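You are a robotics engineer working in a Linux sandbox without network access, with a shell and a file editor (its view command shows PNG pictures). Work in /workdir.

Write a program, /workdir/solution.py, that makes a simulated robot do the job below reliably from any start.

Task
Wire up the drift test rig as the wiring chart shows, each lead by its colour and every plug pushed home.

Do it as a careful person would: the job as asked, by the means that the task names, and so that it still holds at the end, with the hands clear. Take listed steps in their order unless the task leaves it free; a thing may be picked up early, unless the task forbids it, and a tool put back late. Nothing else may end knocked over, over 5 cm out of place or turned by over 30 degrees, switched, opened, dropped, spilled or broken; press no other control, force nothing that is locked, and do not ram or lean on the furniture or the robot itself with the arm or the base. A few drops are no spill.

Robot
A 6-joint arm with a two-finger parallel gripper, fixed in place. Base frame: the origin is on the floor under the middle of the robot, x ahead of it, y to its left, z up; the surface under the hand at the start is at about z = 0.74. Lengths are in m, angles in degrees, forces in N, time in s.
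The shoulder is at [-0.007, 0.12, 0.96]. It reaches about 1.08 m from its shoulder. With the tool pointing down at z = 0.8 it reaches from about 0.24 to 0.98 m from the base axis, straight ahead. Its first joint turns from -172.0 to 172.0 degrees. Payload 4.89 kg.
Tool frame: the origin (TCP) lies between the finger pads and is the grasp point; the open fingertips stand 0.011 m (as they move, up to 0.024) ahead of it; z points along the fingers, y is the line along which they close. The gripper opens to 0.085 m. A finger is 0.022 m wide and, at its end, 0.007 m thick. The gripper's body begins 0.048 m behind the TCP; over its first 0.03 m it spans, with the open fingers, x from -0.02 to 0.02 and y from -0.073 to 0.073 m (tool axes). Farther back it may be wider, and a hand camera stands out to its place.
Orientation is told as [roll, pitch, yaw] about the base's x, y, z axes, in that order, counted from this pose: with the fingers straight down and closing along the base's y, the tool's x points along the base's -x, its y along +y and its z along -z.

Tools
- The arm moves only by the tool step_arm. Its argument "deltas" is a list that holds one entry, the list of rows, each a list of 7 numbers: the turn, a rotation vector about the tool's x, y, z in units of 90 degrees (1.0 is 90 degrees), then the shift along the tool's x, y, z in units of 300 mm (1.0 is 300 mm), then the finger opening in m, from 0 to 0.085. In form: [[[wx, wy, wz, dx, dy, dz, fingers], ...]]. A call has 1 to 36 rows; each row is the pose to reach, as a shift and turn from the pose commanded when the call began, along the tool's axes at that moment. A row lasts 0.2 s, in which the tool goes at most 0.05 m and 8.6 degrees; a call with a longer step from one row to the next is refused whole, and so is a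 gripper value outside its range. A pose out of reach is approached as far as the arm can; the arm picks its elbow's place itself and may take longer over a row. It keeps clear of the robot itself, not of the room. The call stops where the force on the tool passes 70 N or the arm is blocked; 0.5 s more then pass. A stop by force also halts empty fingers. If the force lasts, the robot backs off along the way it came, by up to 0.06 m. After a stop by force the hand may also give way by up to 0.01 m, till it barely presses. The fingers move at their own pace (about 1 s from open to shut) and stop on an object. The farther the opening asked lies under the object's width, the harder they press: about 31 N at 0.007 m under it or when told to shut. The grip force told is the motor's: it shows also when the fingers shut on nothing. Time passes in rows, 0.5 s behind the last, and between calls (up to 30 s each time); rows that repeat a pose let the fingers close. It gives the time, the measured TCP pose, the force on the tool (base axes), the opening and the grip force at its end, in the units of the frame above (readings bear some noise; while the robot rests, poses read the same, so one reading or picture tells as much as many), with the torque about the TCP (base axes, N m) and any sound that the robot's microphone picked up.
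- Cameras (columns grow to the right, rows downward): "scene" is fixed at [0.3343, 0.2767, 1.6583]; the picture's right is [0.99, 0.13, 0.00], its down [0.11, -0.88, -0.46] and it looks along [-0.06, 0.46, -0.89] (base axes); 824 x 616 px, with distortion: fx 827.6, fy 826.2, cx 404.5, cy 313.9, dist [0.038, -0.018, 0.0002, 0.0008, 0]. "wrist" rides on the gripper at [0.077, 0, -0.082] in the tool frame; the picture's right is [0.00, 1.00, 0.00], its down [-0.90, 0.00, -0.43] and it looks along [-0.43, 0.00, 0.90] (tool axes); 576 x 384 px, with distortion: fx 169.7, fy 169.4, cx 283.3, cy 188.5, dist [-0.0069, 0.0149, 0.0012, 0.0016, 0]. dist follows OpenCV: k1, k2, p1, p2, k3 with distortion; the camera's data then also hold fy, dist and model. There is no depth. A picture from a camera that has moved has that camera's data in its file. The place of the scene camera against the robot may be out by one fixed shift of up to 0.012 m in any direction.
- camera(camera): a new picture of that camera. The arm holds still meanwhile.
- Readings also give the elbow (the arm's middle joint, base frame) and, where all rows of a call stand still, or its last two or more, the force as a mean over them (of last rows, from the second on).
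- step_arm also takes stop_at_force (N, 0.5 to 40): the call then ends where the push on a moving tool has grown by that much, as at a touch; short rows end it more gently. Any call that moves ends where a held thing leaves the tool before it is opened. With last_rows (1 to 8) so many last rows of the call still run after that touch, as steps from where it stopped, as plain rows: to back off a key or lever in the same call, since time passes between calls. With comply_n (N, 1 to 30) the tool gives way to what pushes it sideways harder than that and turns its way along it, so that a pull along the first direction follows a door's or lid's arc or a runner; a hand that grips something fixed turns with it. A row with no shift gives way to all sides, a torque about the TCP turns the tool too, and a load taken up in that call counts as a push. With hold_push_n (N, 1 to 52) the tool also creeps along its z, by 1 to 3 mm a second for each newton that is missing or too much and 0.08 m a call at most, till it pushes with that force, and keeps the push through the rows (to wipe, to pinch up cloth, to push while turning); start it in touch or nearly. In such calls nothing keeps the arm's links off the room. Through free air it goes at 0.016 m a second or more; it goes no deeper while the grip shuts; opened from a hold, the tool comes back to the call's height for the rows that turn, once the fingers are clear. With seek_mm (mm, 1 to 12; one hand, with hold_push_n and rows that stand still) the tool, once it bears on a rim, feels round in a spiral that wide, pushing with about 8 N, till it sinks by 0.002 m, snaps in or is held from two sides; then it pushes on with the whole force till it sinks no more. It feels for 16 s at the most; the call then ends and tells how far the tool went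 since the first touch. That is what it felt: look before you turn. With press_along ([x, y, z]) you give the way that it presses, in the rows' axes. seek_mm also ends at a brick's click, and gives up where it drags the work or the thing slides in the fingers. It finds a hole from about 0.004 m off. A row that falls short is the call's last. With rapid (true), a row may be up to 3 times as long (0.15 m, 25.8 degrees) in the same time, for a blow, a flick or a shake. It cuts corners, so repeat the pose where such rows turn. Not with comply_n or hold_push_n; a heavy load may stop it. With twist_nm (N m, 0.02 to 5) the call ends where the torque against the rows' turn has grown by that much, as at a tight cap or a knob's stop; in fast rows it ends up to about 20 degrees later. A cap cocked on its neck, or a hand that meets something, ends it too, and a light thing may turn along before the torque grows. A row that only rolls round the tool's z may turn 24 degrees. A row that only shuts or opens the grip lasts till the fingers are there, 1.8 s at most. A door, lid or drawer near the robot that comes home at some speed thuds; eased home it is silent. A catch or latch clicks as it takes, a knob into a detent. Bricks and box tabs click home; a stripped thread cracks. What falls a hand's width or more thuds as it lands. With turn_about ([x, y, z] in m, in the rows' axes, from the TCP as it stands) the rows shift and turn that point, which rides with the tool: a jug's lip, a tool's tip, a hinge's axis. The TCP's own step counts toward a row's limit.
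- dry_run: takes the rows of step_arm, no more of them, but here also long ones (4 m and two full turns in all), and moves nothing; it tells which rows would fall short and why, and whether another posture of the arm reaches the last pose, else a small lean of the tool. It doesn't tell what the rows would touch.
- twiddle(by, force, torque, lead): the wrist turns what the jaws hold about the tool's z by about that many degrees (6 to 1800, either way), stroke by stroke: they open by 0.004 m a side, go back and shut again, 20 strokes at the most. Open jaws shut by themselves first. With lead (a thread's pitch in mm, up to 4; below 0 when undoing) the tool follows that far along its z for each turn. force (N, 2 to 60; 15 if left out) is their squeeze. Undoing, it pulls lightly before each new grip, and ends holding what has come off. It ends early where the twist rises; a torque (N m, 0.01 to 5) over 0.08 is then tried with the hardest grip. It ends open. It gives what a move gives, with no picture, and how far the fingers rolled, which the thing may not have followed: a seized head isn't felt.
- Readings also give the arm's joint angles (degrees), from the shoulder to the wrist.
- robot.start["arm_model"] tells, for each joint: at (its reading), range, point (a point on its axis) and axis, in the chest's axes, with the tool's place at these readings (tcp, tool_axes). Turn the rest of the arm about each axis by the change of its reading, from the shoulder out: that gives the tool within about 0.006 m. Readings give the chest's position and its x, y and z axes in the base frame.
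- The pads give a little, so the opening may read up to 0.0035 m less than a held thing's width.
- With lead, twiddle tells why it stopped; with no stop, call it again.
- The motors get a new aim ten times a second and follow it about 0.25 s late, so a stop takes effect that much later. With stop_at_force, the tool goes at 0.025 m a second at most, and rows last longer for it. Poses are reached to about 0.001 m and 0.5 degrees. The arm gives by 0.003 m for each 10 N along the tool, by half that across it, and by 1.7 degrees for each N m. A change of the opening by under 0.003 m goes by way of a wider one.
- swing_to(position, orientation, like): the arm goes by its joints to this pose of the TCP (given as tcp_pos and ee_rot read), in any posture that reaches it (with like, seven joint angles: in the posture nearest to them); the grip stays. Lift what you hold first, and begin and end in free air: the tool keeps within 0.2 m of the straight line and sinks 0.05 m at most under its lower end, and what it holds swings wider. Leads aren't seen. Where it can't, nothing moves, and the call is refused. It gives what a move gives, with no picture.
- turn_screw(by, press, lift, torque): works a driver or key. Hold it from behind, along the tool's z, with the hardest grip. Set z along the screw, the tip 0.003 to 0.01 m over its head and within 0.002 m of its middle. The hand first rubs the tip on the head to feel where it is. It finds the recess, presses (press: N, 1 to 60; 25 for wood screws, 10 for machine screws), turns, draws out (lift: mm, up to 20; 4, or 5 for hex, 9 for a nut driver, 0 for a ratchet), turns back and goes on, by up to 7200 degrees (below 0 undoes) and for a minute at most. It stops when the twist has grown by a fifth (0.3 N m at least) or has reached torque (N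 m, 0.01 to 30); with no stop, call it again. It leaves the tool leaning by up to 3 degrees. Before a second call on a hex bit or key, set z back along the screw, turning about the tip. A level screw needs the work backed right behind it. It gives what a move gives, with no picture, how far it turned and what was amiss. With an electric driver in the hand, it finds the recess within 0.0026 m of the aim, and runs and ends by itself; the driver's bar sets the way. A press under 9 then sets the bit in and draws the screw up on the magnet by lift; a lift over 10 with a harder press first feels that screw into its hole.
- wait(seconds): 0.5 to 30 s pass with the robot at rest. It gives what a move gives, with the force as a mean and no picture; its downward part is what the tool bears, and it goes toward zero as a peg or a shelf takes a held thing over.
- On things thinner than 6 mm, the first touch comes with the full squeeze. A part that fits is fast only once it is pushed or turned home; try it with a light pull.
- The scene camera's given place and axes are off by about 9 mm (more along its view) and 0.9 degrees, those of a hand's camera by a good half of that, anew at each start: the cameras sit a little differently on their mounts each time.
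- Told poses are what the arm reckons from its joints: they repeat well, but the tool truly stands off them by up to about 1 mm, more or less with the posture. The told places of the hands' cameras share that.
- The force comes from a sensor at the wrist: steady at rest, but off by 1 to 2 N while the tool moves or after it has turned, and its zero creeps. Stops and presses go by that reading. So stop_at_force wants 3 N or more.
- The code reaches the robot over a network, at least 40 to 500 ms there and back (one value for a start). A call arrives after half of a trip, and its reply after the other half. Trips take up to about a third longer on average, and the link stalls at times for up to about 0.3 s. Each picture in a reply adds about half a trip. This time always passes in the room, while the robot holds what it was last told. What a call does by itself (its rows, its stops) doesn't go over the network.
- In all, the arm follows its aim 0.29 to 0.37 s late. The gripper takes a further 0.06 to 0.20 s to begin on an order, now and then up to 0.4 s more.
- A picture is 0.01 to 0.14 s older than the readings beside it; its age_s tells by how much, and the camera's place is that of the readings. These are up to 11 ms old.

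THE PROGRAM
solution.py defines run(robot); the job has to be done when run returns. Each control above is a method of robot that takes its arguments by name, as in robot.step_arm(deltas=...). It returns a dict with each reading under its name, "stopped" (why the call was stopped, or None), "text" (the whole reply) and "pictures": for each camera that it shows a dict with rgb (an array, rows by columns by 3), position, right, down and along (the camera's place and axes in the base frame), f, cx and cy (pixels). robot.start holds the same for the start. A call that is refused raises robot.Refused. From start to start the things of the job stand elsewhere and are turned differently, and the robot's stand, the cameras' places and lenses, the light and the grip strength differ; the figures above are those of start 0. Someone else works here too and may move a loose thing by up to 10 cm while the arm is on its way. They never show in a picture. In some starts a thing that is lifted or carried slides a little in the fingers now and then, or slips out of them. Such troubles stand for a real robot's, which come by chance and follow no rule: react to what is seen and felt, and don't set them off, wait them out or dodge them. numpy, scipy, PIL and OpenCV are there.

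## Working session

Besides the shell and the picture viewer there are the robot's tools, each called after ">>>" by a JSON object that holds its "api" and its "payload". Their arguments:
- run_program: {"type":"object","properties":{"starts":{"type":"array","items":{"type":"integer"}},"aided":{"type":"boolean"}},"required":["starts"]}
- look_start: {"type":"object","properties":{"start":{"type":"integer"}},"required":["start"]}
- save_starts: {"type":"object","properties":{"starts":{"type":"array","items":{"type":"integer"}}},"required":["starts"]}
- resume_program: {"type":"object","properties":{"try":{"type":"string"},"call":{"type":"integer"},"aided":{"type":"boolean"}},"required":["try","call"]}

Start 0 reads:
time_s: 0.0
tcp_pos: [0.4151, 0.3528, 1.0463]
ee_rot: [0.0, 0.0, 0.0]
contact_force: [0.0, 0.0, 0.0]
wrist_torque: [0.0, 0.0, 0.0]
gripper_width: 0.0851
finger_force: 0.0
joint angles: [29.3, 0.3, 0.0, 104.0, 104.2, 90.0, 29.2]
elbow: [0.0589, 0.0071, 1.385]
chest position: [0.0001, -0.0, 0.9601]
chest axes: [[1.0, 0.0002, 0.0], [-0.0002, 1.0, 0.0], [0.0, 0.0, 1.0]]
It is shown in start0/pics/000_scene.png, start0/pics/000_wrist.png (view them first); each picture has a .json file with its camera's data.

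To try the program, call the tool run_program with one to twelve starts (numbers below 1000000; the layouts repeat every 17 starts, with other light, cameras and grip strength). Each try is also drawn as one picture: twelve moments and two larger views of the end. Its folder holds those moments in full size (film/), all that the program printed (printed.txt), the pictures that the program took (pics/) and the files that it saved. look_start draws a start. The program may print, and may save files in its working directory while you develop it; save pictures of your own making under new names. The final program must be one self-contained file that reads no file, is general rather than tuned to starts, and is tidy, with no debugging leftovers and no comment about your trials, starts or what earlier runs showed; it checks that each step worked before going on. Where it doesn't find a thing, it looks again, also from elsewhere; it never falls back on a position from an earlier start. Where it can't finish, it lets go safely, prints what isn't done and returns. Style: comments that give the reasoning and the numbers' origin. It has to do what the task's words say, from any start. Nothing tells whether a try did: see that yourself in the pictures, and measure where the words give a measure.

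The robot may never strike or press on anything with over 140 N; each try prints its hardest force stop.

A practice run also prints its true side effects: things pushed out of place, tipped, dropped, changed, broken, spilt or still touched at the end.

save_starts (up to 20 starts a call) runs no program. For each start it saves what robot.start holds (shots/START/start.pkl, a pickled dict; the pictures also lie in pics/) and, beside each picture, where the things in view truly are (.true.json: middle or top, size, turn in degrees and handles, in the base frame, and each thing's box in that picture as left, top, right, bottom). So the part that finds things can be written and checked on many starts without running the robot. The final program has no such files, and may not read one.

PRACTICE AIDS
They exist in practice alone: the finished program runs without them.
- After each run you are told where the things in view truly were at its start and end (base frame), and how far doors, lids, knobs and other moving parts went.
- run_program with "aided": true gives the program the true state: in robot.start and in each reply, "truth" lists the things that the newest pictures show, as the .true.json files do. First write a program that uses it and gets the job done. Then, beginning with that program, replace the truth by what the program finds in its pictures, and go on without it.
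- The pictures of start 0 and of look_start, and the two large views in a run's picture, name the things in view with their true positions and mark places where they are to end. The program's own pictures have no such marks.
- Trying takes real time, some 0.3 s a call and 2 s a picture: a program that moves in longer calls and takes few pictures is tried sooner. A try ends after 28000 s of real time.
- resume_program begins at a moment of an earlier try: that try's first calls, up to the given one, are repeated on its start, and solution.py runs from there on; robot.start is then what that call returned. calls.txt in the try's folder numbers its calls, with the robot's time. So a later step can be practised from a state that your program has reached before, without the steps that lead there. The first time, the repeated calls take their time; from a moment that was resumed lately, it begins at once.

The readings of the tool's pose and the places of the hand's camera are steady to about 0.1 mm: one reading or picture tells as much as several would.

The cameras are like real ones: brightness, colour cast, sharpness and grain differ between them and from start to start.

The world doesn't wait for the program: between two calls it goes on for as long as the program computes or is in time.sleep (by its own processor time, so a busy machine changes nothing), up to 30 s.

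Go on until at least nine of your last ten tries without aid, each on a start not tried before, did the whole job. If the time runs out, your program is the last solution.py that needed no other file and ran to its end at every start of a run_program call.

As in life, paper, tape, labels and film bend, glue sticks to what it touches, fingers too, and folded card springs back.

```bash
cd /workdir; ls -laR . | head -50; cat start0/pics/*.json; nproc; free -g
```

```text
.:
total 16
drwxr-xr-x  4 agent agent 4096 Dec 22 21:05 .
drwxr-xr-x 22 root  root  4096 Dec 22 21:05 ..
drwxr-xr-x  2 agent agent 4096 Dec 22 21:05 pics
drwxr-xr-x  3 agent agent 4096 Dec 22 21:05 start0

./pics:
total 8
drwxr-xr-x 2 agent agent 4096 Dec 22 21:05 .
drwxr-xr-x 4 agent agent 4096 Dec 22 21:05 ..

./start0:
total 12
drwxr-xr-x 3 agent agent 4096 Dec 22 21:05 .
drwxr-xr-x 4 agent agent 4096 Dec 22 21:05 ..
drwxr-xr-x 2 agent agent 4096 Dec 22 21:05 pics

./start0/pics:
total 1008
drwxr-xr-x 2 agent agent   4096 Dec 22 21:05 .
drwxr-xr-x 3 agent agent   4096 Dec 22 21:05 ..
-rw-r--r-- 1 agent agent    272 Jan  1  1970 000_scene.json
-rw-r--r-- 1 agent agent 669603 Jan  1  1970 000_scene.png
-rw-r--r-- 1 agent agent    271 Jan  1  1970 000_wrist.json
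-rw-r--r-- 1 agent agent 341141 Jan  1  1970 000_wrist.png
{"position": [0.3343, 0.2767, 1.6583], "right": [0.992, 0.1259, 0.0], "down": [0.1116, -0.8798, -0.4621], "along": [-0.0582, 0.4584, -0.8868], "f": 827.6, "cx": 404.5, "cy": 313.9, "fy": 826.2, "dist": [0.038, -0.018, 0.0002, 0.0008, 0], "model": "radial", "age_s": 0.078}{"position": [0.3379, 0.3525, 1.1274], "right": [-0.001, 1.0, 0.0006], "down": [0.9029, 0.0007, 0.4299], "along": [0.4299, 0.001, -0.9029], "f": 169.7, "cx": 283.3, "cy": 188.5, "fy": 169.4, "dist": [-0.0069, 0.0149, 0.0012, 0.0016, 0], "model": "radial", "age_s": 0.083}2
               total        used        free      shared  buff/cache   available
Mem:               3           0           3           0           0           3
Swap:              0           0           0
```

View /workdir/start0/pics/000_scene.png

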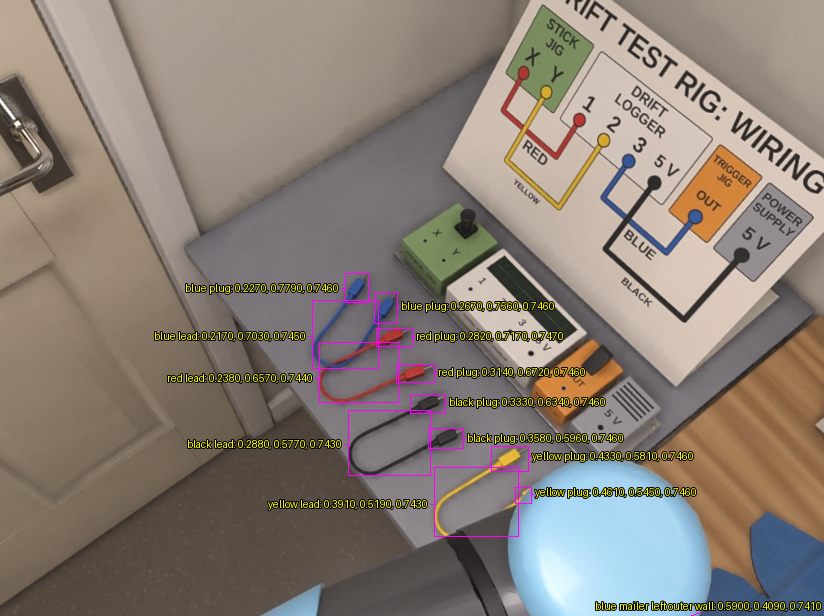

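View /workdir/start0/pics/000_wrist.png

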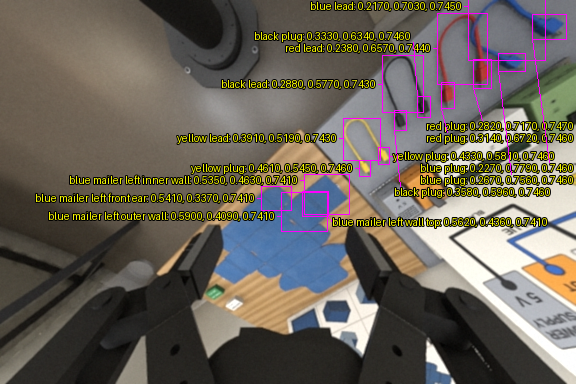

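>>> {"api": "save_starts", "payload": {"starts": [0,1,2,3,4,5,6,7,8,9,10,11,12,13,14,15,16]}}

```text
shots/0: start.pkl, pics/000_scene.true.json, pics/000_wrist.true.json
shots/1: start.pkl, pics/000_scene.true.json, pics/000_wrist.true.json
shots/2: start.pkl, pics/000_scene.true.json, pics/000_wrist.true.json
shots/3: start.pkl, pics/000_scene.true.json, pics/000_wrist.true.json
shots/4: start.pkl, pics/000_scene.true.json, pics/000_wrist.true.json
shots/5: start.pkl, pics/000_scene.true.json, pics/000_wrist.true.json
shots/6: start.pkl, pics/000_scene.true.json, pics/000_wrist.true.json
shots/7: start.pkl, pics/000_scene.true.json, pics/000_wrist.true.json
shots/8: start.pkl, pics/000_scene.true.json, pics/000_wrist.true.json
shots/9: start.pkl, pics/000_scene.true.json, pics/000_wrist.true.json
shots/10: start.pkl, pics/000_scene.true.json, pics/000_wrist.true.json
shots/11: start.pkl, pics/000_scene.true.json, pics/000_wrist.true.json
shots/12: start.pkl, pics/000_scene.true.json, pics/000_wrist.true.json
shots/13: start.pkl, pics/000_scene.true.json, pics/000_wrist.true.json
shots/14: start.pkl, pics/000_scene.true.json, pics/000_wrist.true.json
shots/15: start.pkl, pics/000_scene.true.json, pics/000_wrist.true.json
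shots/16: start.pkl, pics/000_scene.true.json, pics/000_wrist.true.json
```

```bash
cd /workdir; ls -R shots/0; cat shots/0/pics/000_scene.true.json; echo; python3 -c "
import pickle
d=pickle.load(open('shots/0/start.pkl','rb'))
for k,v in d.items():
    if k=='pictures':
        for c,p in v.items():
            print(c,{a:(b if a!='rgb' else b.shape) for a,b in p.items()})
    else: print(k,v)
"; python3 -V; pip list 2>/dev/null; which gcc g++ tesseract; fc-list | head
```

```text
shots/0:
pics
start.pkl

shots/0/pics:
000_scene.json
000_scene.png
000_scene.true.json
000_wrist.json
000_wrist.png
000_wrist.true.json
{"time_s": 0.0, "things": [{"name": "red lead", "centre": [0.238, 0.657, 0.744], "corners": [[0.293, 0.66, 0.746], [0.263, 0.703, 0.748], [0.202, 0.658, 0.742], [0.222, 0.627, 0.742]], "top_z": 0.749, "box": [319, 342, 398, 402]}, {"name": "red plug", "centre": [0.282, 0.717, 0.747], "size": [0.012, 0.012, 0.047], "yaw": -56.0, "tilt": 86, "foot_top_z": [0.739, 0.754], "box": [376, 328, 412, 346]}, {"name": "red plug", "centre": [0.314, 0.672, 0.746], "size": [0.012, 0.012, 0.047], "yaw": -61.0, "tilt": 90, "foot_top_z": [0.74, 0.752], "box": [396, 364, 434, 382]}, {"name": "yellow lead", "centre": [0.391, 0.519, 0.743], "corners": [[0.443, 0.53, 0.746], [0.414, 0.566, 0.746], [0.355, 0.512, 0.742], [0.372, 0.485, 0.742]], "top_z": 0.746, "box": [434, 467, 518, 536]}, {"name": "yellow plug", "centre": [0.433, 0.581, 0.746], "size": [0.012, 0.012, 0.047], "yaw": -52.0, "tilt": 90, "foot_top_z": [0.74, 0.752], "box": [491, 446, 528, 471]}, {"name": "yellow plug", "centre": [0.461, 0.545, 0.746], "size": [0.012, 0.012, 0.047], "yaw": -52.0, "tilt": 90, "foot_top_z": [0.74, 0.752], "box": [515, 487, 531, 503]}, {"name": "blue lead", "centre": [0.217, 0.703, 0.745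], "corners": [[0.218, 0.668, 0.746], [0.258, 0.735, 0.746], [0.218, 0.758, 0.746], [0.189, 0.683, 0.748]], "top_z": 0.748, "box": [312, 300, 378, 368]}, {"name": "blue plug", "centre": [0.227, 0.779, 0.746], "size": [0.012, 0.012, 0.047], "yaw": -24.0, "tilt": 90, "foot_top_z": [0.74, 0.752], "box": [345, 273, 368, 302]}, {"name": "blue plug", "centre": [0.267, 0.756, 0.746], "size": [0.012, 0.012, 0.047], "yaw": -24.0, "tilt": 90, "foot_top_z": [0.74, 0.752], "box": [374, 292, 397, 323]}, {"name": "black lead", "centre": [0.288, 0.577, 0.743], "corners": [[0.34, 0.584, 0.746], [0.315, 0.622, 0.746], [0.251, 0.574, 0.742], [0.27, 0.544, 0.742]], "top_z": 0.746, "box": [348, 410, 430, 475]}, {"name": "black plug", "centre": [0.333, 0.634, 0.746], "size": [0.012, 0.012, 0.042], "yaw": -57.0, "tilt": 90, "foot_top_z": [0.74, 0.752], "box": [410, 395, 445, 413]}, {"name": "black plug", "centre": [0.358, 0.596, 0.746], "size": [0.012, 0.012, 0.042], "yaw": -57.0, "tilt": 90, "foot_top_z": [0.74, 0.752], "box": [428, 428, 463, 448]}, {"name": "blue mailer left front ear", "centre": [0.541, 0.337, 0.741], "handles": [[0.532, 0.351, 0.741]], "moves": "turns", "axis": [0.71, 0.71, 0.0], "pivot": [0.555, 0.319, 0.741], "now": -0.0, "shut_open": [90.0, 0.0]}, {"name": "blue mailer left inner wall", "centre": [0.535, 0.463, 0.741], "handles": [[0.516, 0.482, 0.741]], "moves": "turns", "axis": [0.71, 0.71, 0.0], "pivot": [0.56, 0.439, 0.741], "now": -0.0, "shut_open": [90.0, 0.0]}, {"name": "blue mailer left wall top", "centre": [0.562, 0.436, 0.741], "moves": "turns", "axis": [0.71, 0.71, 0.0], "pivot": [0.565, 0.434, 0.741], "now": -0.0, "shut_open": [90.0, 0.0]}, {"name": "blue mailer left outer wall", "centre": [0.59, 0.409, 0.741], "moves": "turns", "axis": [0.71, 0.71, 0.0], "pivot":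 [0.615, 0.384, 0.741], "now": -0.0, "shut_open": [90.0, 0.0], "box": [689, 616, 711, 630]}]}
stopped None
text time_s: 0.0
tcp_pos: [0.4151, 0.3528, 1.0463]
ee_rot: [0.0, 0.0, 0.0]
contact_force: [0.0, 0.0, 0.0]
wrist_torque: [0.0, 0.0, 0.0]
gripper_width: 0.0851
finger_force: 0.0
joint angles: [29.3, 0.3, 0.0, 104.0, 104.2, 90.0, 29.2]
elbow: [0.0589, 0.0071, 1.385]
chest position: [0.0001, -0.0, 0.9601]
chest axes: [[1.0, 0.0002, 0.0], [-0.0002, 1.0, 0.0], [0.0, 0.0, 1.0]]
time_s 0.0
tcp_pos [0.4151, 0.3528, 1.0463]
ee_rot [0.0, 0.0, 0.0]
contact_force [0.0, 0.0, 0.0]
wrist_torque [0.0, 0.0, 0.0]
gripper_width 0.0851
finger_force 0.0
joint angles [29.3, 0.3, 0.0, 104.0, 104.2, 90.0, 29.2]
elbow [0.0589, 0.0071, 1.385]
chest position [0.0001, -0.0, 0.9601]
chest axes [[1.0, 0.0002, 0.0], [-0.0002, 1.0, 0.0], [0.0, 0.0, 1.0]]
scene {'position': array([0.3343, 0.2767, 1.6583]), 'right': array([0.992 , 0.1259, 0.    ]), 'down': array([ 0.1116, -0.8798, -0.4621]), 'along': array([-0.0582,  0.4584, -0.8868]), 'f': 827.6, 'cx': 404.5, 'cy': 313.9, 'fy': 826.2, 'dist': array([ 0.038 , -0.018 ,  0.0002,  0.0008,  0.    ]), 'model': 'radial', 'age_s': 0.078, 'rgb': (616, 824, 3)}
wrist {'position': array([0.3379, 0.3525, 1.1274]), 'right': array([-1.e-03,  1.e+00,  6.e-04]), 'down': array([9.029e-01, 7.000e-04, 4.299e-01]), 'along': array([ 0.4299,  0.001 , -0.9029]), 'f': 169.7, 'cx': 283.3, 'cy': 188.5, 'fy': 169.4, 'dist': array([-0.0069,  0.0149,  0.0012,  0.0016,  0.    ]), 'model': 'radial', 'age_s': 0.083, 'rgb': (384, 576, 3)}
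arm_model {'at': [29.26, 0.31, 0.0, 103.96, 104.25, 89.97, 29.24], 'range': [[-170.0, 170.0], [-95.0, 112.0], [0.0, 0.0], [2.0, 164.0], [-66.0, 273.0], [-170.0, 170.0], [-175.0, 175.0]], 'point': [[0.06, 0.0, 0.0], [-0.0074, 0.1204, 0.0], [-0.0074, 0.1204, 0.0], [0.0586, 0.0072, 0.425], [0.3901, 0.1929, 0.3284], [0.328, 0.3037, 0.3284], [0.4152, 0.3526, 0.2283]], 'axis': [[0.0, 0.0, 1.0], [-0.4887, 0.8725, 0.0], [0.0, 0.0, 0.0], [-0.4887, 0.8725, 0.0], [0.4887, -0.8725, 0.0], [-0.8725, -0.4887, 0.0004], [-0.0006, 0.0002, -1.0]], 'slides': [False, False, False, False, False, False, False], 'tcp': [0.4151, 0.3526, 0.0863], 'tool_axes': [[-1.0, -0.0003, 0.0006], [-0.0003, 1.0, 0.0002], [-0.0006, 0.0002, -1.0]]}
Python 3.13.15which: no gcc in (/usr/local/sbin:/usr/local/bin:/usr/sbin:/usr/bin:/sbin:/bin)
which: no g++ in (/usr/local/sbin:/usr/local/bin:/usr/sbin:/usr/bin:/sbin:/bin)
which: no tesseract in (/usr/local/sbin:/usr/local/bin:/usr/sbin:/usr/bin:/sbin:/bin)
bash: fc-list: command not found
```

View /workdir/v/m0.png

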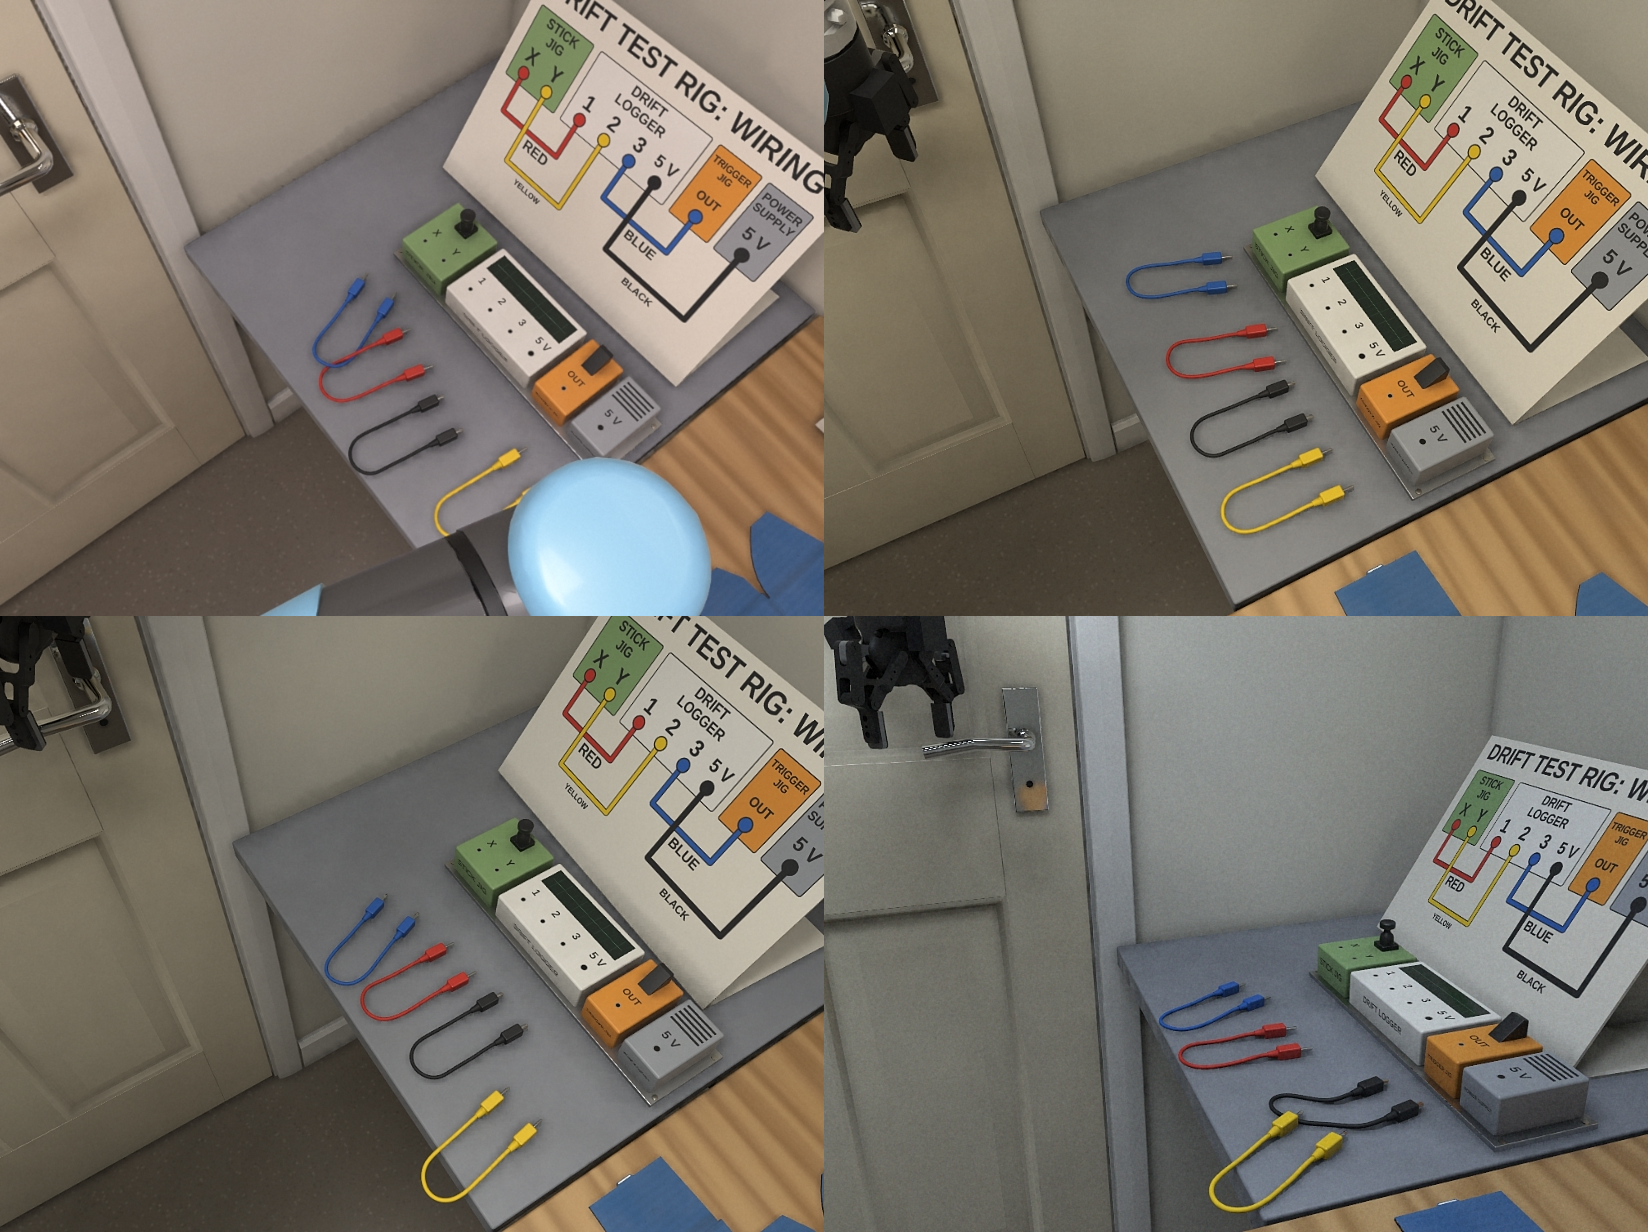

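View /workdir/v/m4.png

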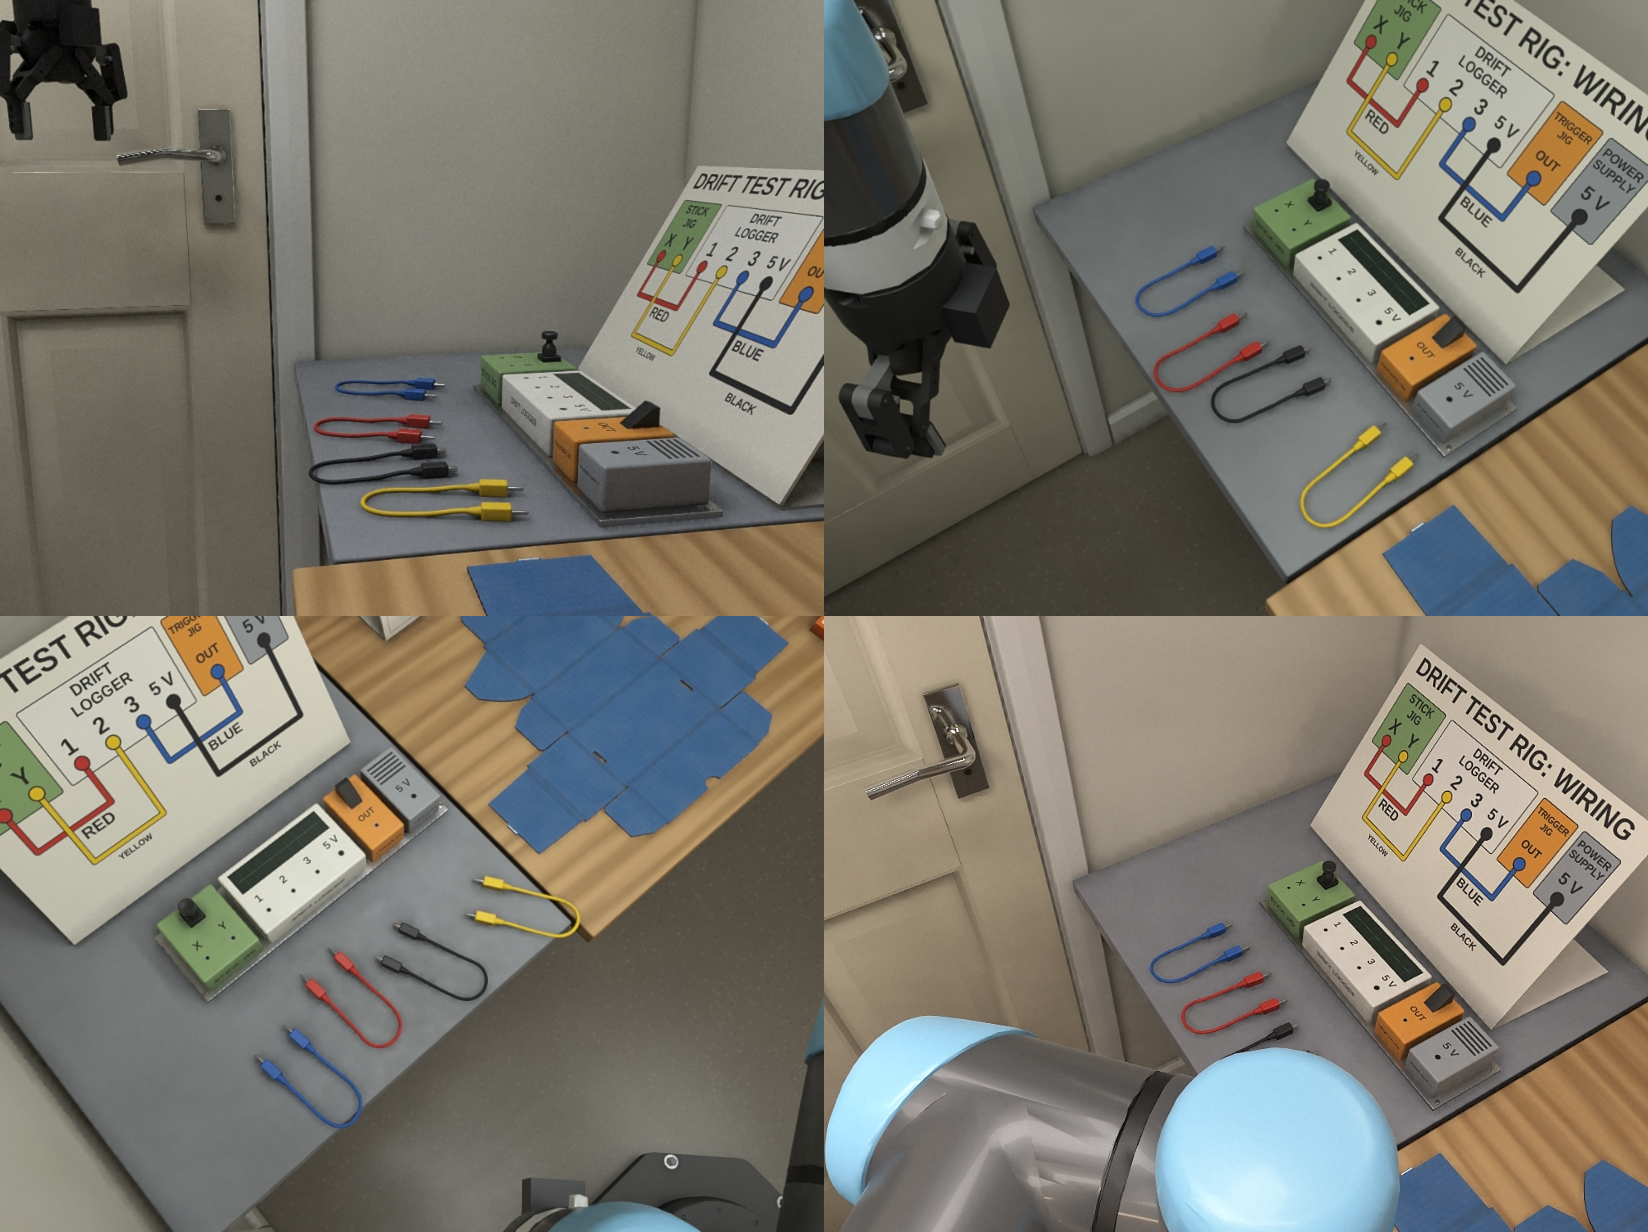

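View /workdir/v/m8.png

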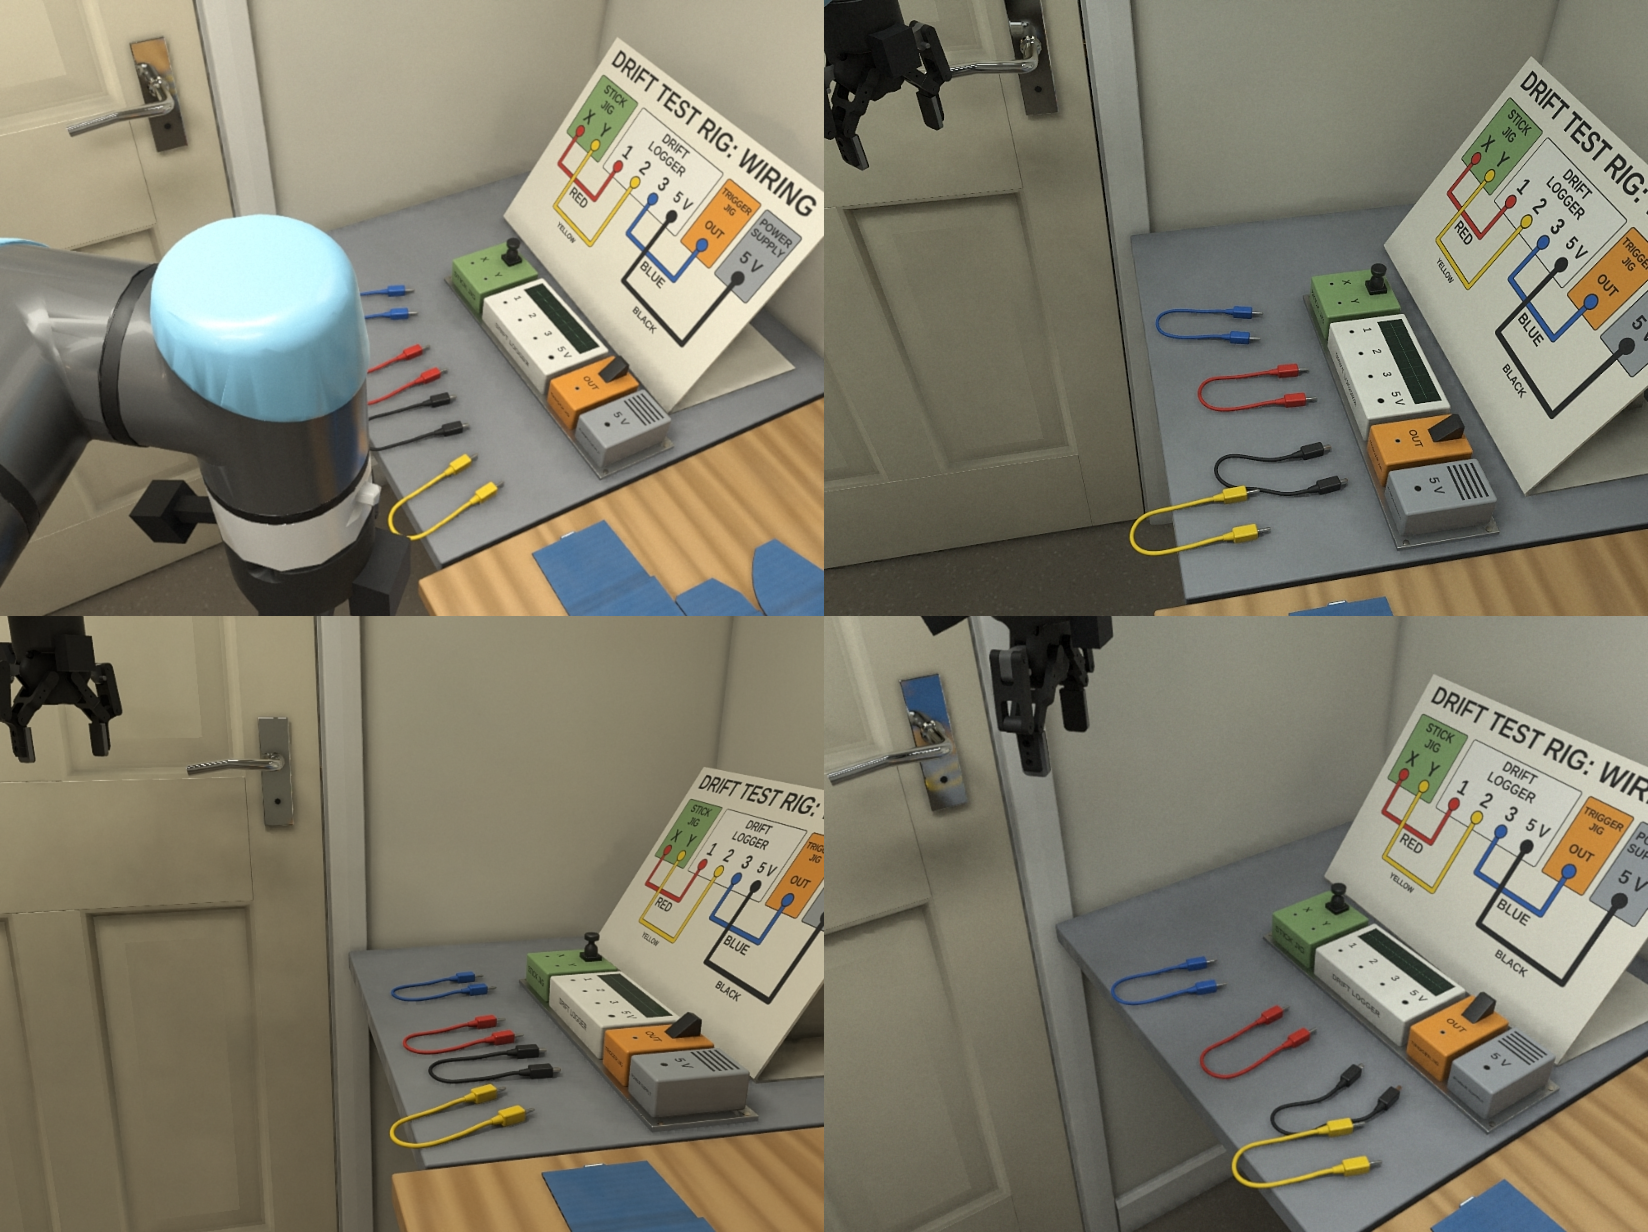

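View /workdir/v/m12.png

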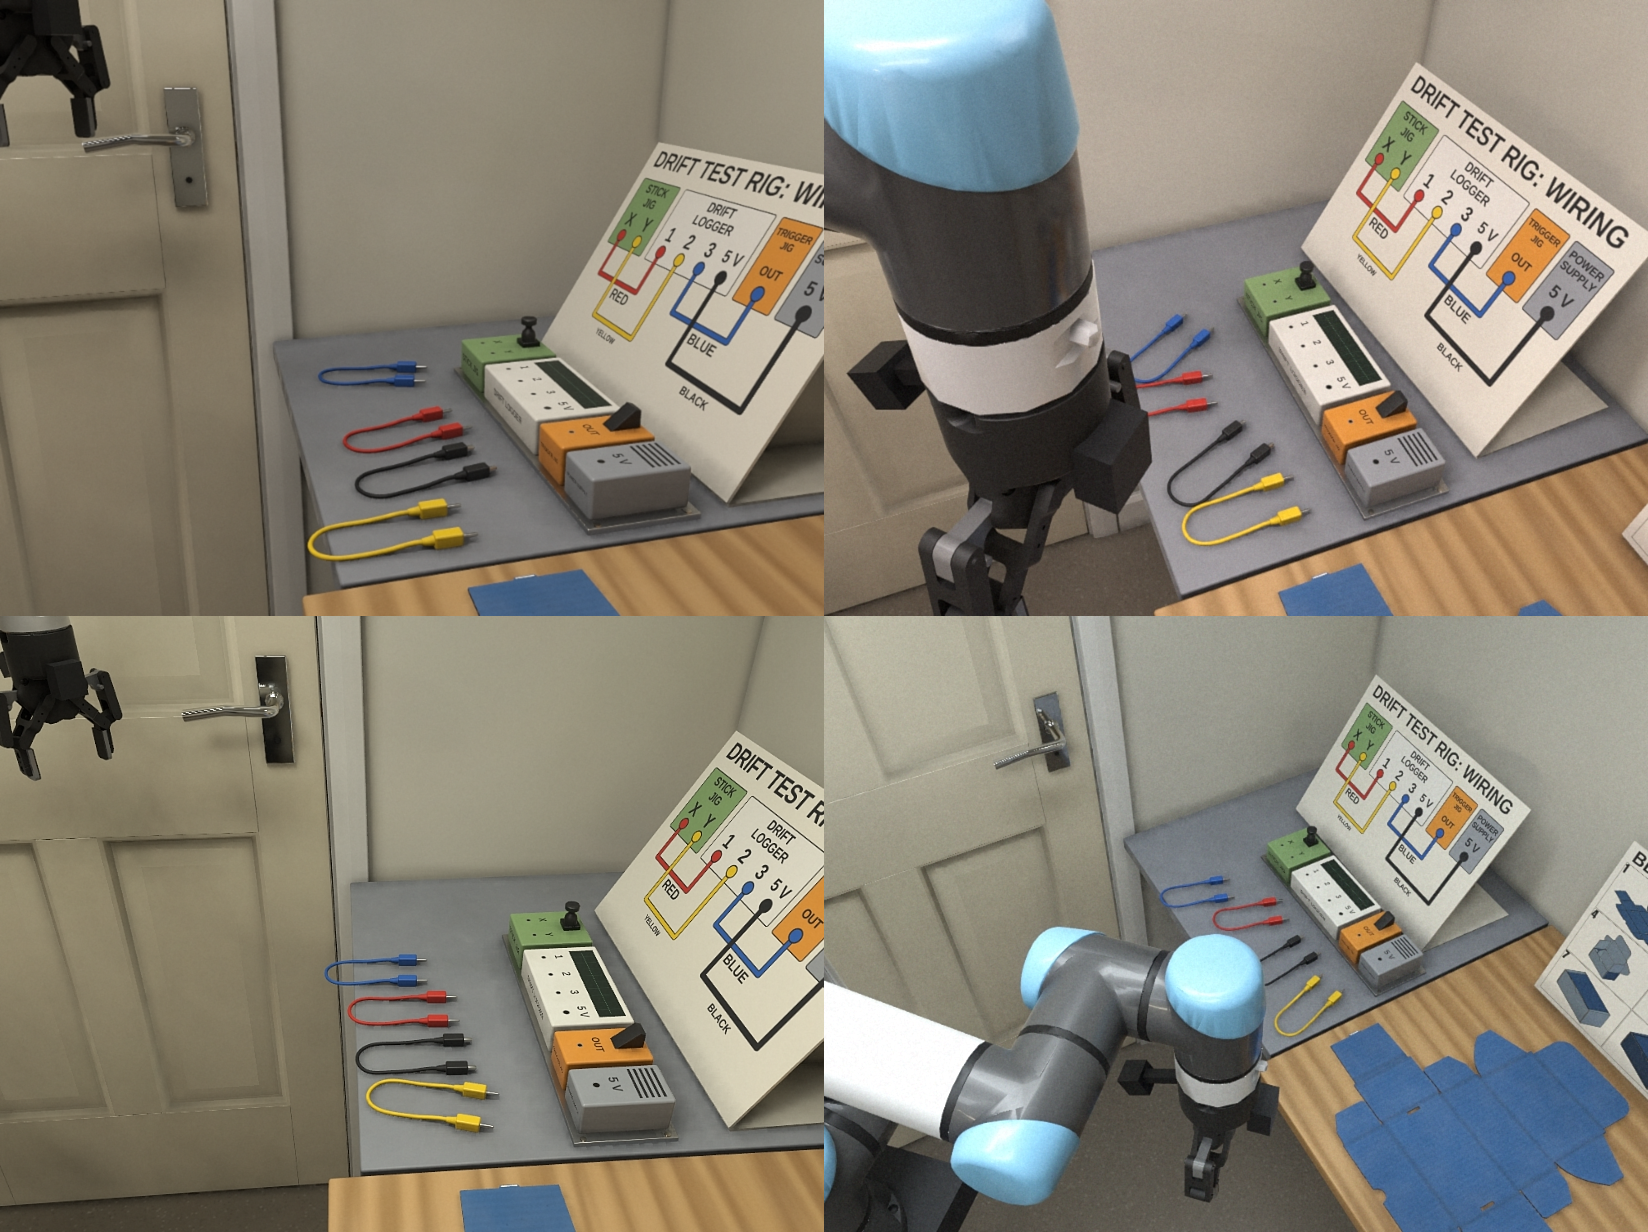

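```bash
cd /workdir; python3 -c "
import pickle,json,numpy as np
np.set_printoptions(precision=3,suppress=True,linewidth=200)
from scipy.spatial.transform import Rotation as R
names=set()
for i in range(17):
    d=pickle.load(open(f'shots/{i}/start.pkl','rb'))
    s=d['pictures']['scene'];w=d['pictures']['wrist']
    Rt=R.from_euler('xyz',d['ee_rot'],degrees=True).as_matrix()@np.diag([-1,1,-1])
    print(i,d['tcp_pos'],d['ee_rot'],d['joint angles'],d['chest position'],d['chest axes'][0],'| sc',s['position'],s['f'],'| w',w['f'],w['rgb'].shape,Rt.T@(w['position']-d['tcp_pos']),Rt.T@w['along'])
    t=json.load(open(f'shots/{i}/pics/000_scene.true.json'))['things']
    t2=json.load(open(f'shots/{i}/pics/000_wrist.true.json'))['things']
    names|={x['name'] for x in t+t2}
    print('    ',[(x['name'][:3],x['centre'],x['yaw'],x['tilt']) for x in t if 'plug' in x['name']][::2])
print(names)
"
```

```text
0 [0.4151, 0.3528, 1.0463] [0.0, 0.0, 0.0] [29.3, 0.3, 0.0, 104.0, 104.2, 90.0, 29.2] [0.0001, -0.0, 0.9601] [1.0, 0.0002, 0.0] | sc [0.334 0.277 1.658] 827.6 | w 169.7 (384, 576, 3) [ 0.077 -0.    -0.081] [-0.43   0.001  0.903]
     [('red', [0.282, 0.717, 0.747], -56.0, 86), ('yel', [0.433, 0.581, 0.746], -52.0, 90), ('blu', [0.227, 0.779, 0.746], -24.0, 90), ('bla', [0.333, 0.634, 0.746], -57.0, 90)]
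1 [0.1405, 0.5854, 1.0071] [0.0, 0.0, 0.0] [69.1, 14.1, 0.0, 94.3, 108.4, 90.0, 69.0] [-0.0001, 0.0001, 0.9599] [1.0, 0.0002, 0.0] | sc [0.58  0.185 1.54 ] 827.6 | w 169.7 (384, 576, 3) [ 0.077 -0.001 -0.081] [-0.431  0.     0.902]
     [('red', [0.463, 0.718, 0.746], -62.0, 90), ('yel', [0.564, 0.582, 0.746], -47.0, 90), ('blu', [0.378, 0.805, 0.746], -64.0, 90), ('bla', [0.506, 0.65, 0.746], -48.0, 90)]
2 [0.0176, 0.5996, 1.0726] [0.0, 0.0, 0.0] [81.1, 13.4, 0.0, 85.3, 98.7, 90.0, 81.2] [-0.0002, 0.0, 0.9599] [1.0, 0.0002, 0.0] | sc [0.417 0.131 1.543] 797.2 | w 169.7 (384, 576, 3) [ 0.076  0.001 -0.081] [-0.43   0.001  0.903]
     [('red', [0.353, 0.634, 0.746], -46.0, 90), ('yel', [0.444, 0.468, 0.746], -36.0, 90), ('blu', [0.269, 0.68, 0.746], -24.0, 90), ('bla', [0.42, 0.581, 0.746], -46.0, 90)]
3 [-0.1184, 0.5479, 1.0426] [0.0, 0.0, 0.0] [94.6, 10.8, 0.0, 92.9, 103.7, 90.0, 94.5] [-0.0001, 0.0001, 0.9601] [1.0, 0.0, 0.0] | sc [ 0.587 -0.111  1.165] 798.6 | w 169.7 (384, 576, 3) [ 0.076 -0.    -0.081] [-0.429 -0.001  0.903]
     [('red', [0.29, 0.605, 0.746], -48.0, 90), ('yel', [0.365, 0.455, 0.746], -15.0, 90), ('blu', [0.2, 0.677, 0.746], -26.0, 90), ('bla', [0.413, 0.542, 0.746], -32.0, 90)]
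4 [0.1494, 0.4585, 1.0491] [0.0, 0.0, 0.0] [62.3, -4.5, 0.0, 108.2, 103.6, 90.0, 62.3] [0.0, -0.0, 0.9601] [1.0, 0.0, 0.0] | sc [ 0.955 -0.09   1.045] 816.8 | w 169.7 (384, 576, 3) [ 0.076  0.    -0.081] [-0.429 -0.     0.903]
     [('red', [0.501, 0.614, 0.746], -68.0, 90), ('yel', [0.648, 0.508, 0.746], -59.0, 90), ('blu', [0.43, 0.736, 0.746], -71.0, 90), ('bla', [0.551, 0.544, 0.746], -45.0, 90)]
5 [0.3215, 0.2941, 1.0472] [0.0, 0.1, 0.0] [28.4, -15.5, 0.0, 117.2, 101.7, 90.0, 28.4] [-0.0001, 0.0, 0.9599] [1.0, 0.0002, 0.0] | sc [0.568 0.053 1.556] 827.6 | w 169.7 (384, 576, 3) [ 0.076 -0.    -0.081] [-0.43  -0.001  0.903]
     [('red', [0.456, 0.582, 0.746], -45.0, 90), ('yel', [0.63, 0.471, 0.746], -39.0, 90), ('blu', [0.409, 0.675, 0.746], -45.0, 90), ('bla', [0.535, 0.554, 0.746], -53.0, 90)]
6 [0.0585, 0.4762, 1.0416] [0.1, -0.1, 0.1] [73.9, -3.0, 0.0, 107.9, 105.0, 90.0, 73.8] [-0.0, 0.0, 0.9601] [1.0, 0.0, 0.0] | sc [0.095 0.579 1.684] 817.7 | w 169.7 (384, 576, 3) [ 0.077  0.001 -0.081] [-0.43  -0.001  0.903]
     [('red', [0.325, 0.68, 0.746], -40.0, 90), ('yel', [0.424, 0.487, 0.746], -10.0, 90), ('blu', [0.229, 0.72, 0.746], -38.0, 90), ('bla', [0.359, 0.592, 0.746], -23.0, 90)]
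7 [0.5493, 0.1114, 1.0803] [0.0, 0.0, 0.0] [-2.6, -0.5, 0.0, 99.7, 99.2, 90.0, -2.7] [-0.0, 0.0001, 0.9599] [1.0, 0.0002, 0.0] | sc [0.563 0.003 1.619] 827.6 | w 169.7 (384, 576, 3) [ 0.077  0.001 -0.081] [-0.431 -0.     0.902]
     [('red', [0.433, 0.63, 0.746], -51.0, 90), ('yel', [0.568, 0.482, 0.746], -34.0, 90), ('blu', [0.364, 0.699, 0.746], -47.0, 90), ('bla', [0.484, 0.561, 0.746], -48.0, 90)]
8 [0.4488, 0.1833, 1.0381] [0.0, 0.0, 0.0] [7.1, -9.6, 0.0, 114.2, 104.6, 90.0, 7.1] [-0.0001, -0.0002, 0.9598] [1.0, 0.0, 0.0] | sc [ 0.571 -0.002  1.528] 827.6 | w 169.7 (384, 576, 3) [ 0.077  0.001 -0.081] [-0.432  0.     0.902]
     [('red', [0.343, 0.685, 0.746], -42.0, 90), ('yel', [0.45, 0.537, 0.746], -36.0, 90), ('blu', [0.284, 0.788, 0.746], -66.0, 90), ('bla', [0.398, 0.619, 0.746], -54.0, 90)]
9 [-0.0069, 0.4954, 1.0242] [0.0, 0.0, 0.0] [82.1, 1.0, 0.0, 106.6, 107.7, 90.0, 82.1] [-0.0, -0.0, 0.9601] [1.0, 0.0002, 0.0] | sc [0.669 0.103 1.447] 827.6 | w 169.7 (384, 576, 3) [ 0.076 -0.001 -0.081] [-0.431  0.002  0.902]
     [('red', [0.358, 0.675, 0.746], -48.0, 90), ('yel', [0.405, 0.497, 0.746], -43.0, 90), ('blu', [0.258, 0.729, 0.746], -60.0, 90), ('bla', [0.44, 0.588, 0.746], -38.0, 90)]
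10 [-0.1003, 0.4381, 1.0549] [0.0, 0.1, 0.0] [93.4, -4.8, 0.0, 107.6, 102.7, 89.9, 93.4] [0.0, 0.0001, 0.96] [1.0, 0.0002, 0.0] | sc [ 0.752 -0.107  1.141] 802.4 | w 169.7 (384, 576, 3) [ 0.078  0.001 -0.081] [-0.43   0.001  0.903]
     [('red', [0.334, 0.654, 0.746], -36.0, 90), ('yel', [0.416, 0.504, 0.746], -27.0, 90), ('blu', [0.24, 0.767, 0.746], -40.0, 90), ('bla', [0.408, 0.609, 0.746], -47.0, 90)]
11 [0.2609, 0.5508, 1.0883] [0.0, 0.0, 0.0] [56.8, 11.1, 0.0, 85.7, 96.8, 90.0, 56.7] [-0.0001, -0.0001, 0.96] [1.0, 0.0, 0.0] | sc [ 0.542 -0.066  1.375] 818.0 | w 169.7 (384, 576, 3) [ 0.077 -0.    -0.081] [-0.431 -0.001  0.903]
     [('red', [0.445, 0.621, 0.746], -42.0, 90), ('yel', [0.536, 0.475, 0.746], -66.0, 90), ('blu', [0.341, 0.693, 0.746], -62.0, 90), ('bla', [0.538, 0.545, 0.746], -31.0, 90)]
12 [0.1887, 0.4525, 1.0549] [-0.1, 0.1, 0.0] [57.6, -4.2, 0.0, 107.0, 102.7, 90.0, 57.6] [-0.0001, -0.0001, 0.96] [1.0, 0.0, 0.0] | sc [ 0.876 -0.046  1.138] 827.6 | w 169.7 (384, 576, 3) [ 0.077 -0.    -0.081] [-0.431  0.001  0.902]
     [('red', [0.487, 0.667, 0.746], -35.0, 90), ('yel', [0.584, 0.499, 0.746], -45.0, 90), ('blu', [0.393, 0.774, 0.746], -62.0, 90), ('bla', [0.548, 0.602, 0.746], -36.0, 90)]
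13 [0.595, 0.1345, 1.0998] [0.0, -0.1, 0.0] [0.0, 6.1, 0.0, 90.0, 96.1, 90.0, 0.1] [-0.0001, -0.0001, 0.9602] [1.0, 0.0002, 0.0] | sc [ 0.78  -0.065  1.508] 827.6 | w 169.7 (384, 576, 3) [ 0.076 -0.001 -0.081] [-0.43   0.     0.903]
     [('red', [0.455, 0.57, 0.746], -54.0, 90), ('yel', [0.604, 0.467, 0.746], -45.0, 90), ('blu', [0.389, 0.65, 0.746], -14.0, 90), ('bla', [0.532, 0.513, 0.746], -22.0, 90)]
14 [0.0313, 0.4498, 0.9972] [0.0, 0.0, 0.0] [76.4, -4.6, 0.0, 116.2, 111.5, 90.0, 76.4] [-0.0001, 0.0001, 0.96] [1.0, 0.0, 0.0] | sc [0.912 0.029 1.338] 760.3 | w 169.7 (384, 576, 3) [ 0.077 -0.001 -0.081] [-0.43  -0.001  0.903]
     [('red', [0.464, 0.63, 0.746], -50.0, 90), ('yel', [0.595, 0.53, 0.746], -62.0, 90), ('blu', [0.385, 0.668, 0.746], -50.0, 90), ('bla', [0.527, 0.579, 0.746], -48.0, 90)]
15 [0.5145, 0.1294, 1.063] [0.0, 0.0, 0.0] [-0.6, -4.2, 0.0, 105.8, 101.6, 90.0, -0.6] [0.0001, -0.0001, 0.9598] [1.0, 0.0002, 0.0] | sc [ 0.63  -0.236  1.855] 827.6 | w 169.7 (384, 576, 3) [ 0.077  0.    -0.081] [-0.431  0.001  0.903]
     [('red', [0.419, 0.76, 0.746], -62.0, 90), ('yel', [0.534, 0.604, 0.746], -27.0, 90), ('blu', [0.312, 0.785, 0.746], -63.0, 90), ('bla', [0.481, 0.681, 0.746], -39.0, 90)]
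16 [0.4385, 0.446, 1.0463] [0.0, 0.0, 0.0] [36.5, 11.9, 0.0, 91.0, 102.8, 90.0, 36.5] [0.0002, -0.0, 0.9597] [1.0, 0.0002, 0.0] | sc [ 0.442 -0.108  1.328] 827.6 | w 169.7 (384, 576, 3) [ 0.076  0.    -0.081] [-0.43   0.     0.903]
     [('red', [0.409, 0.598, 0.746], -41.0, 90), ('yel', [0.544, 0.476, 0.746], -38.0, 90), ('blu', [0.306, 0.711, 0.746], -42.0, 90), ('bla', [0.447, 0.504, 0.746], -57.0, 90)]
{'black lead', 'blue mailer right front ear', 'red plug', 'blue mailer front wall', 'red lead', 'yellow lead', 'blue mailer left front ear', 'blue plug', 'blue mailer left outer wall', 'door lever', 'blue mailer left inner wall', 'door', 'blue lead', 'blue mailer left wall top', 'black plug', 'yellow plug'}
```

```bash
cd /workdir; python3 -c "
import cv2, numpy as np
a=cv2.imread('shots/4/pics/000_scene.png')[320:560,300:740]
b=cv2.imread('shots/14/pics/000_scene.png')[280:540,300:740]
cv2.imwrite('v/a.png',cv2.resize(np.vstack([a,b]),None,fx=3,fy=3,interpolation=cv2.INTER_CUBIC))
"
```

```text
(no output)
```

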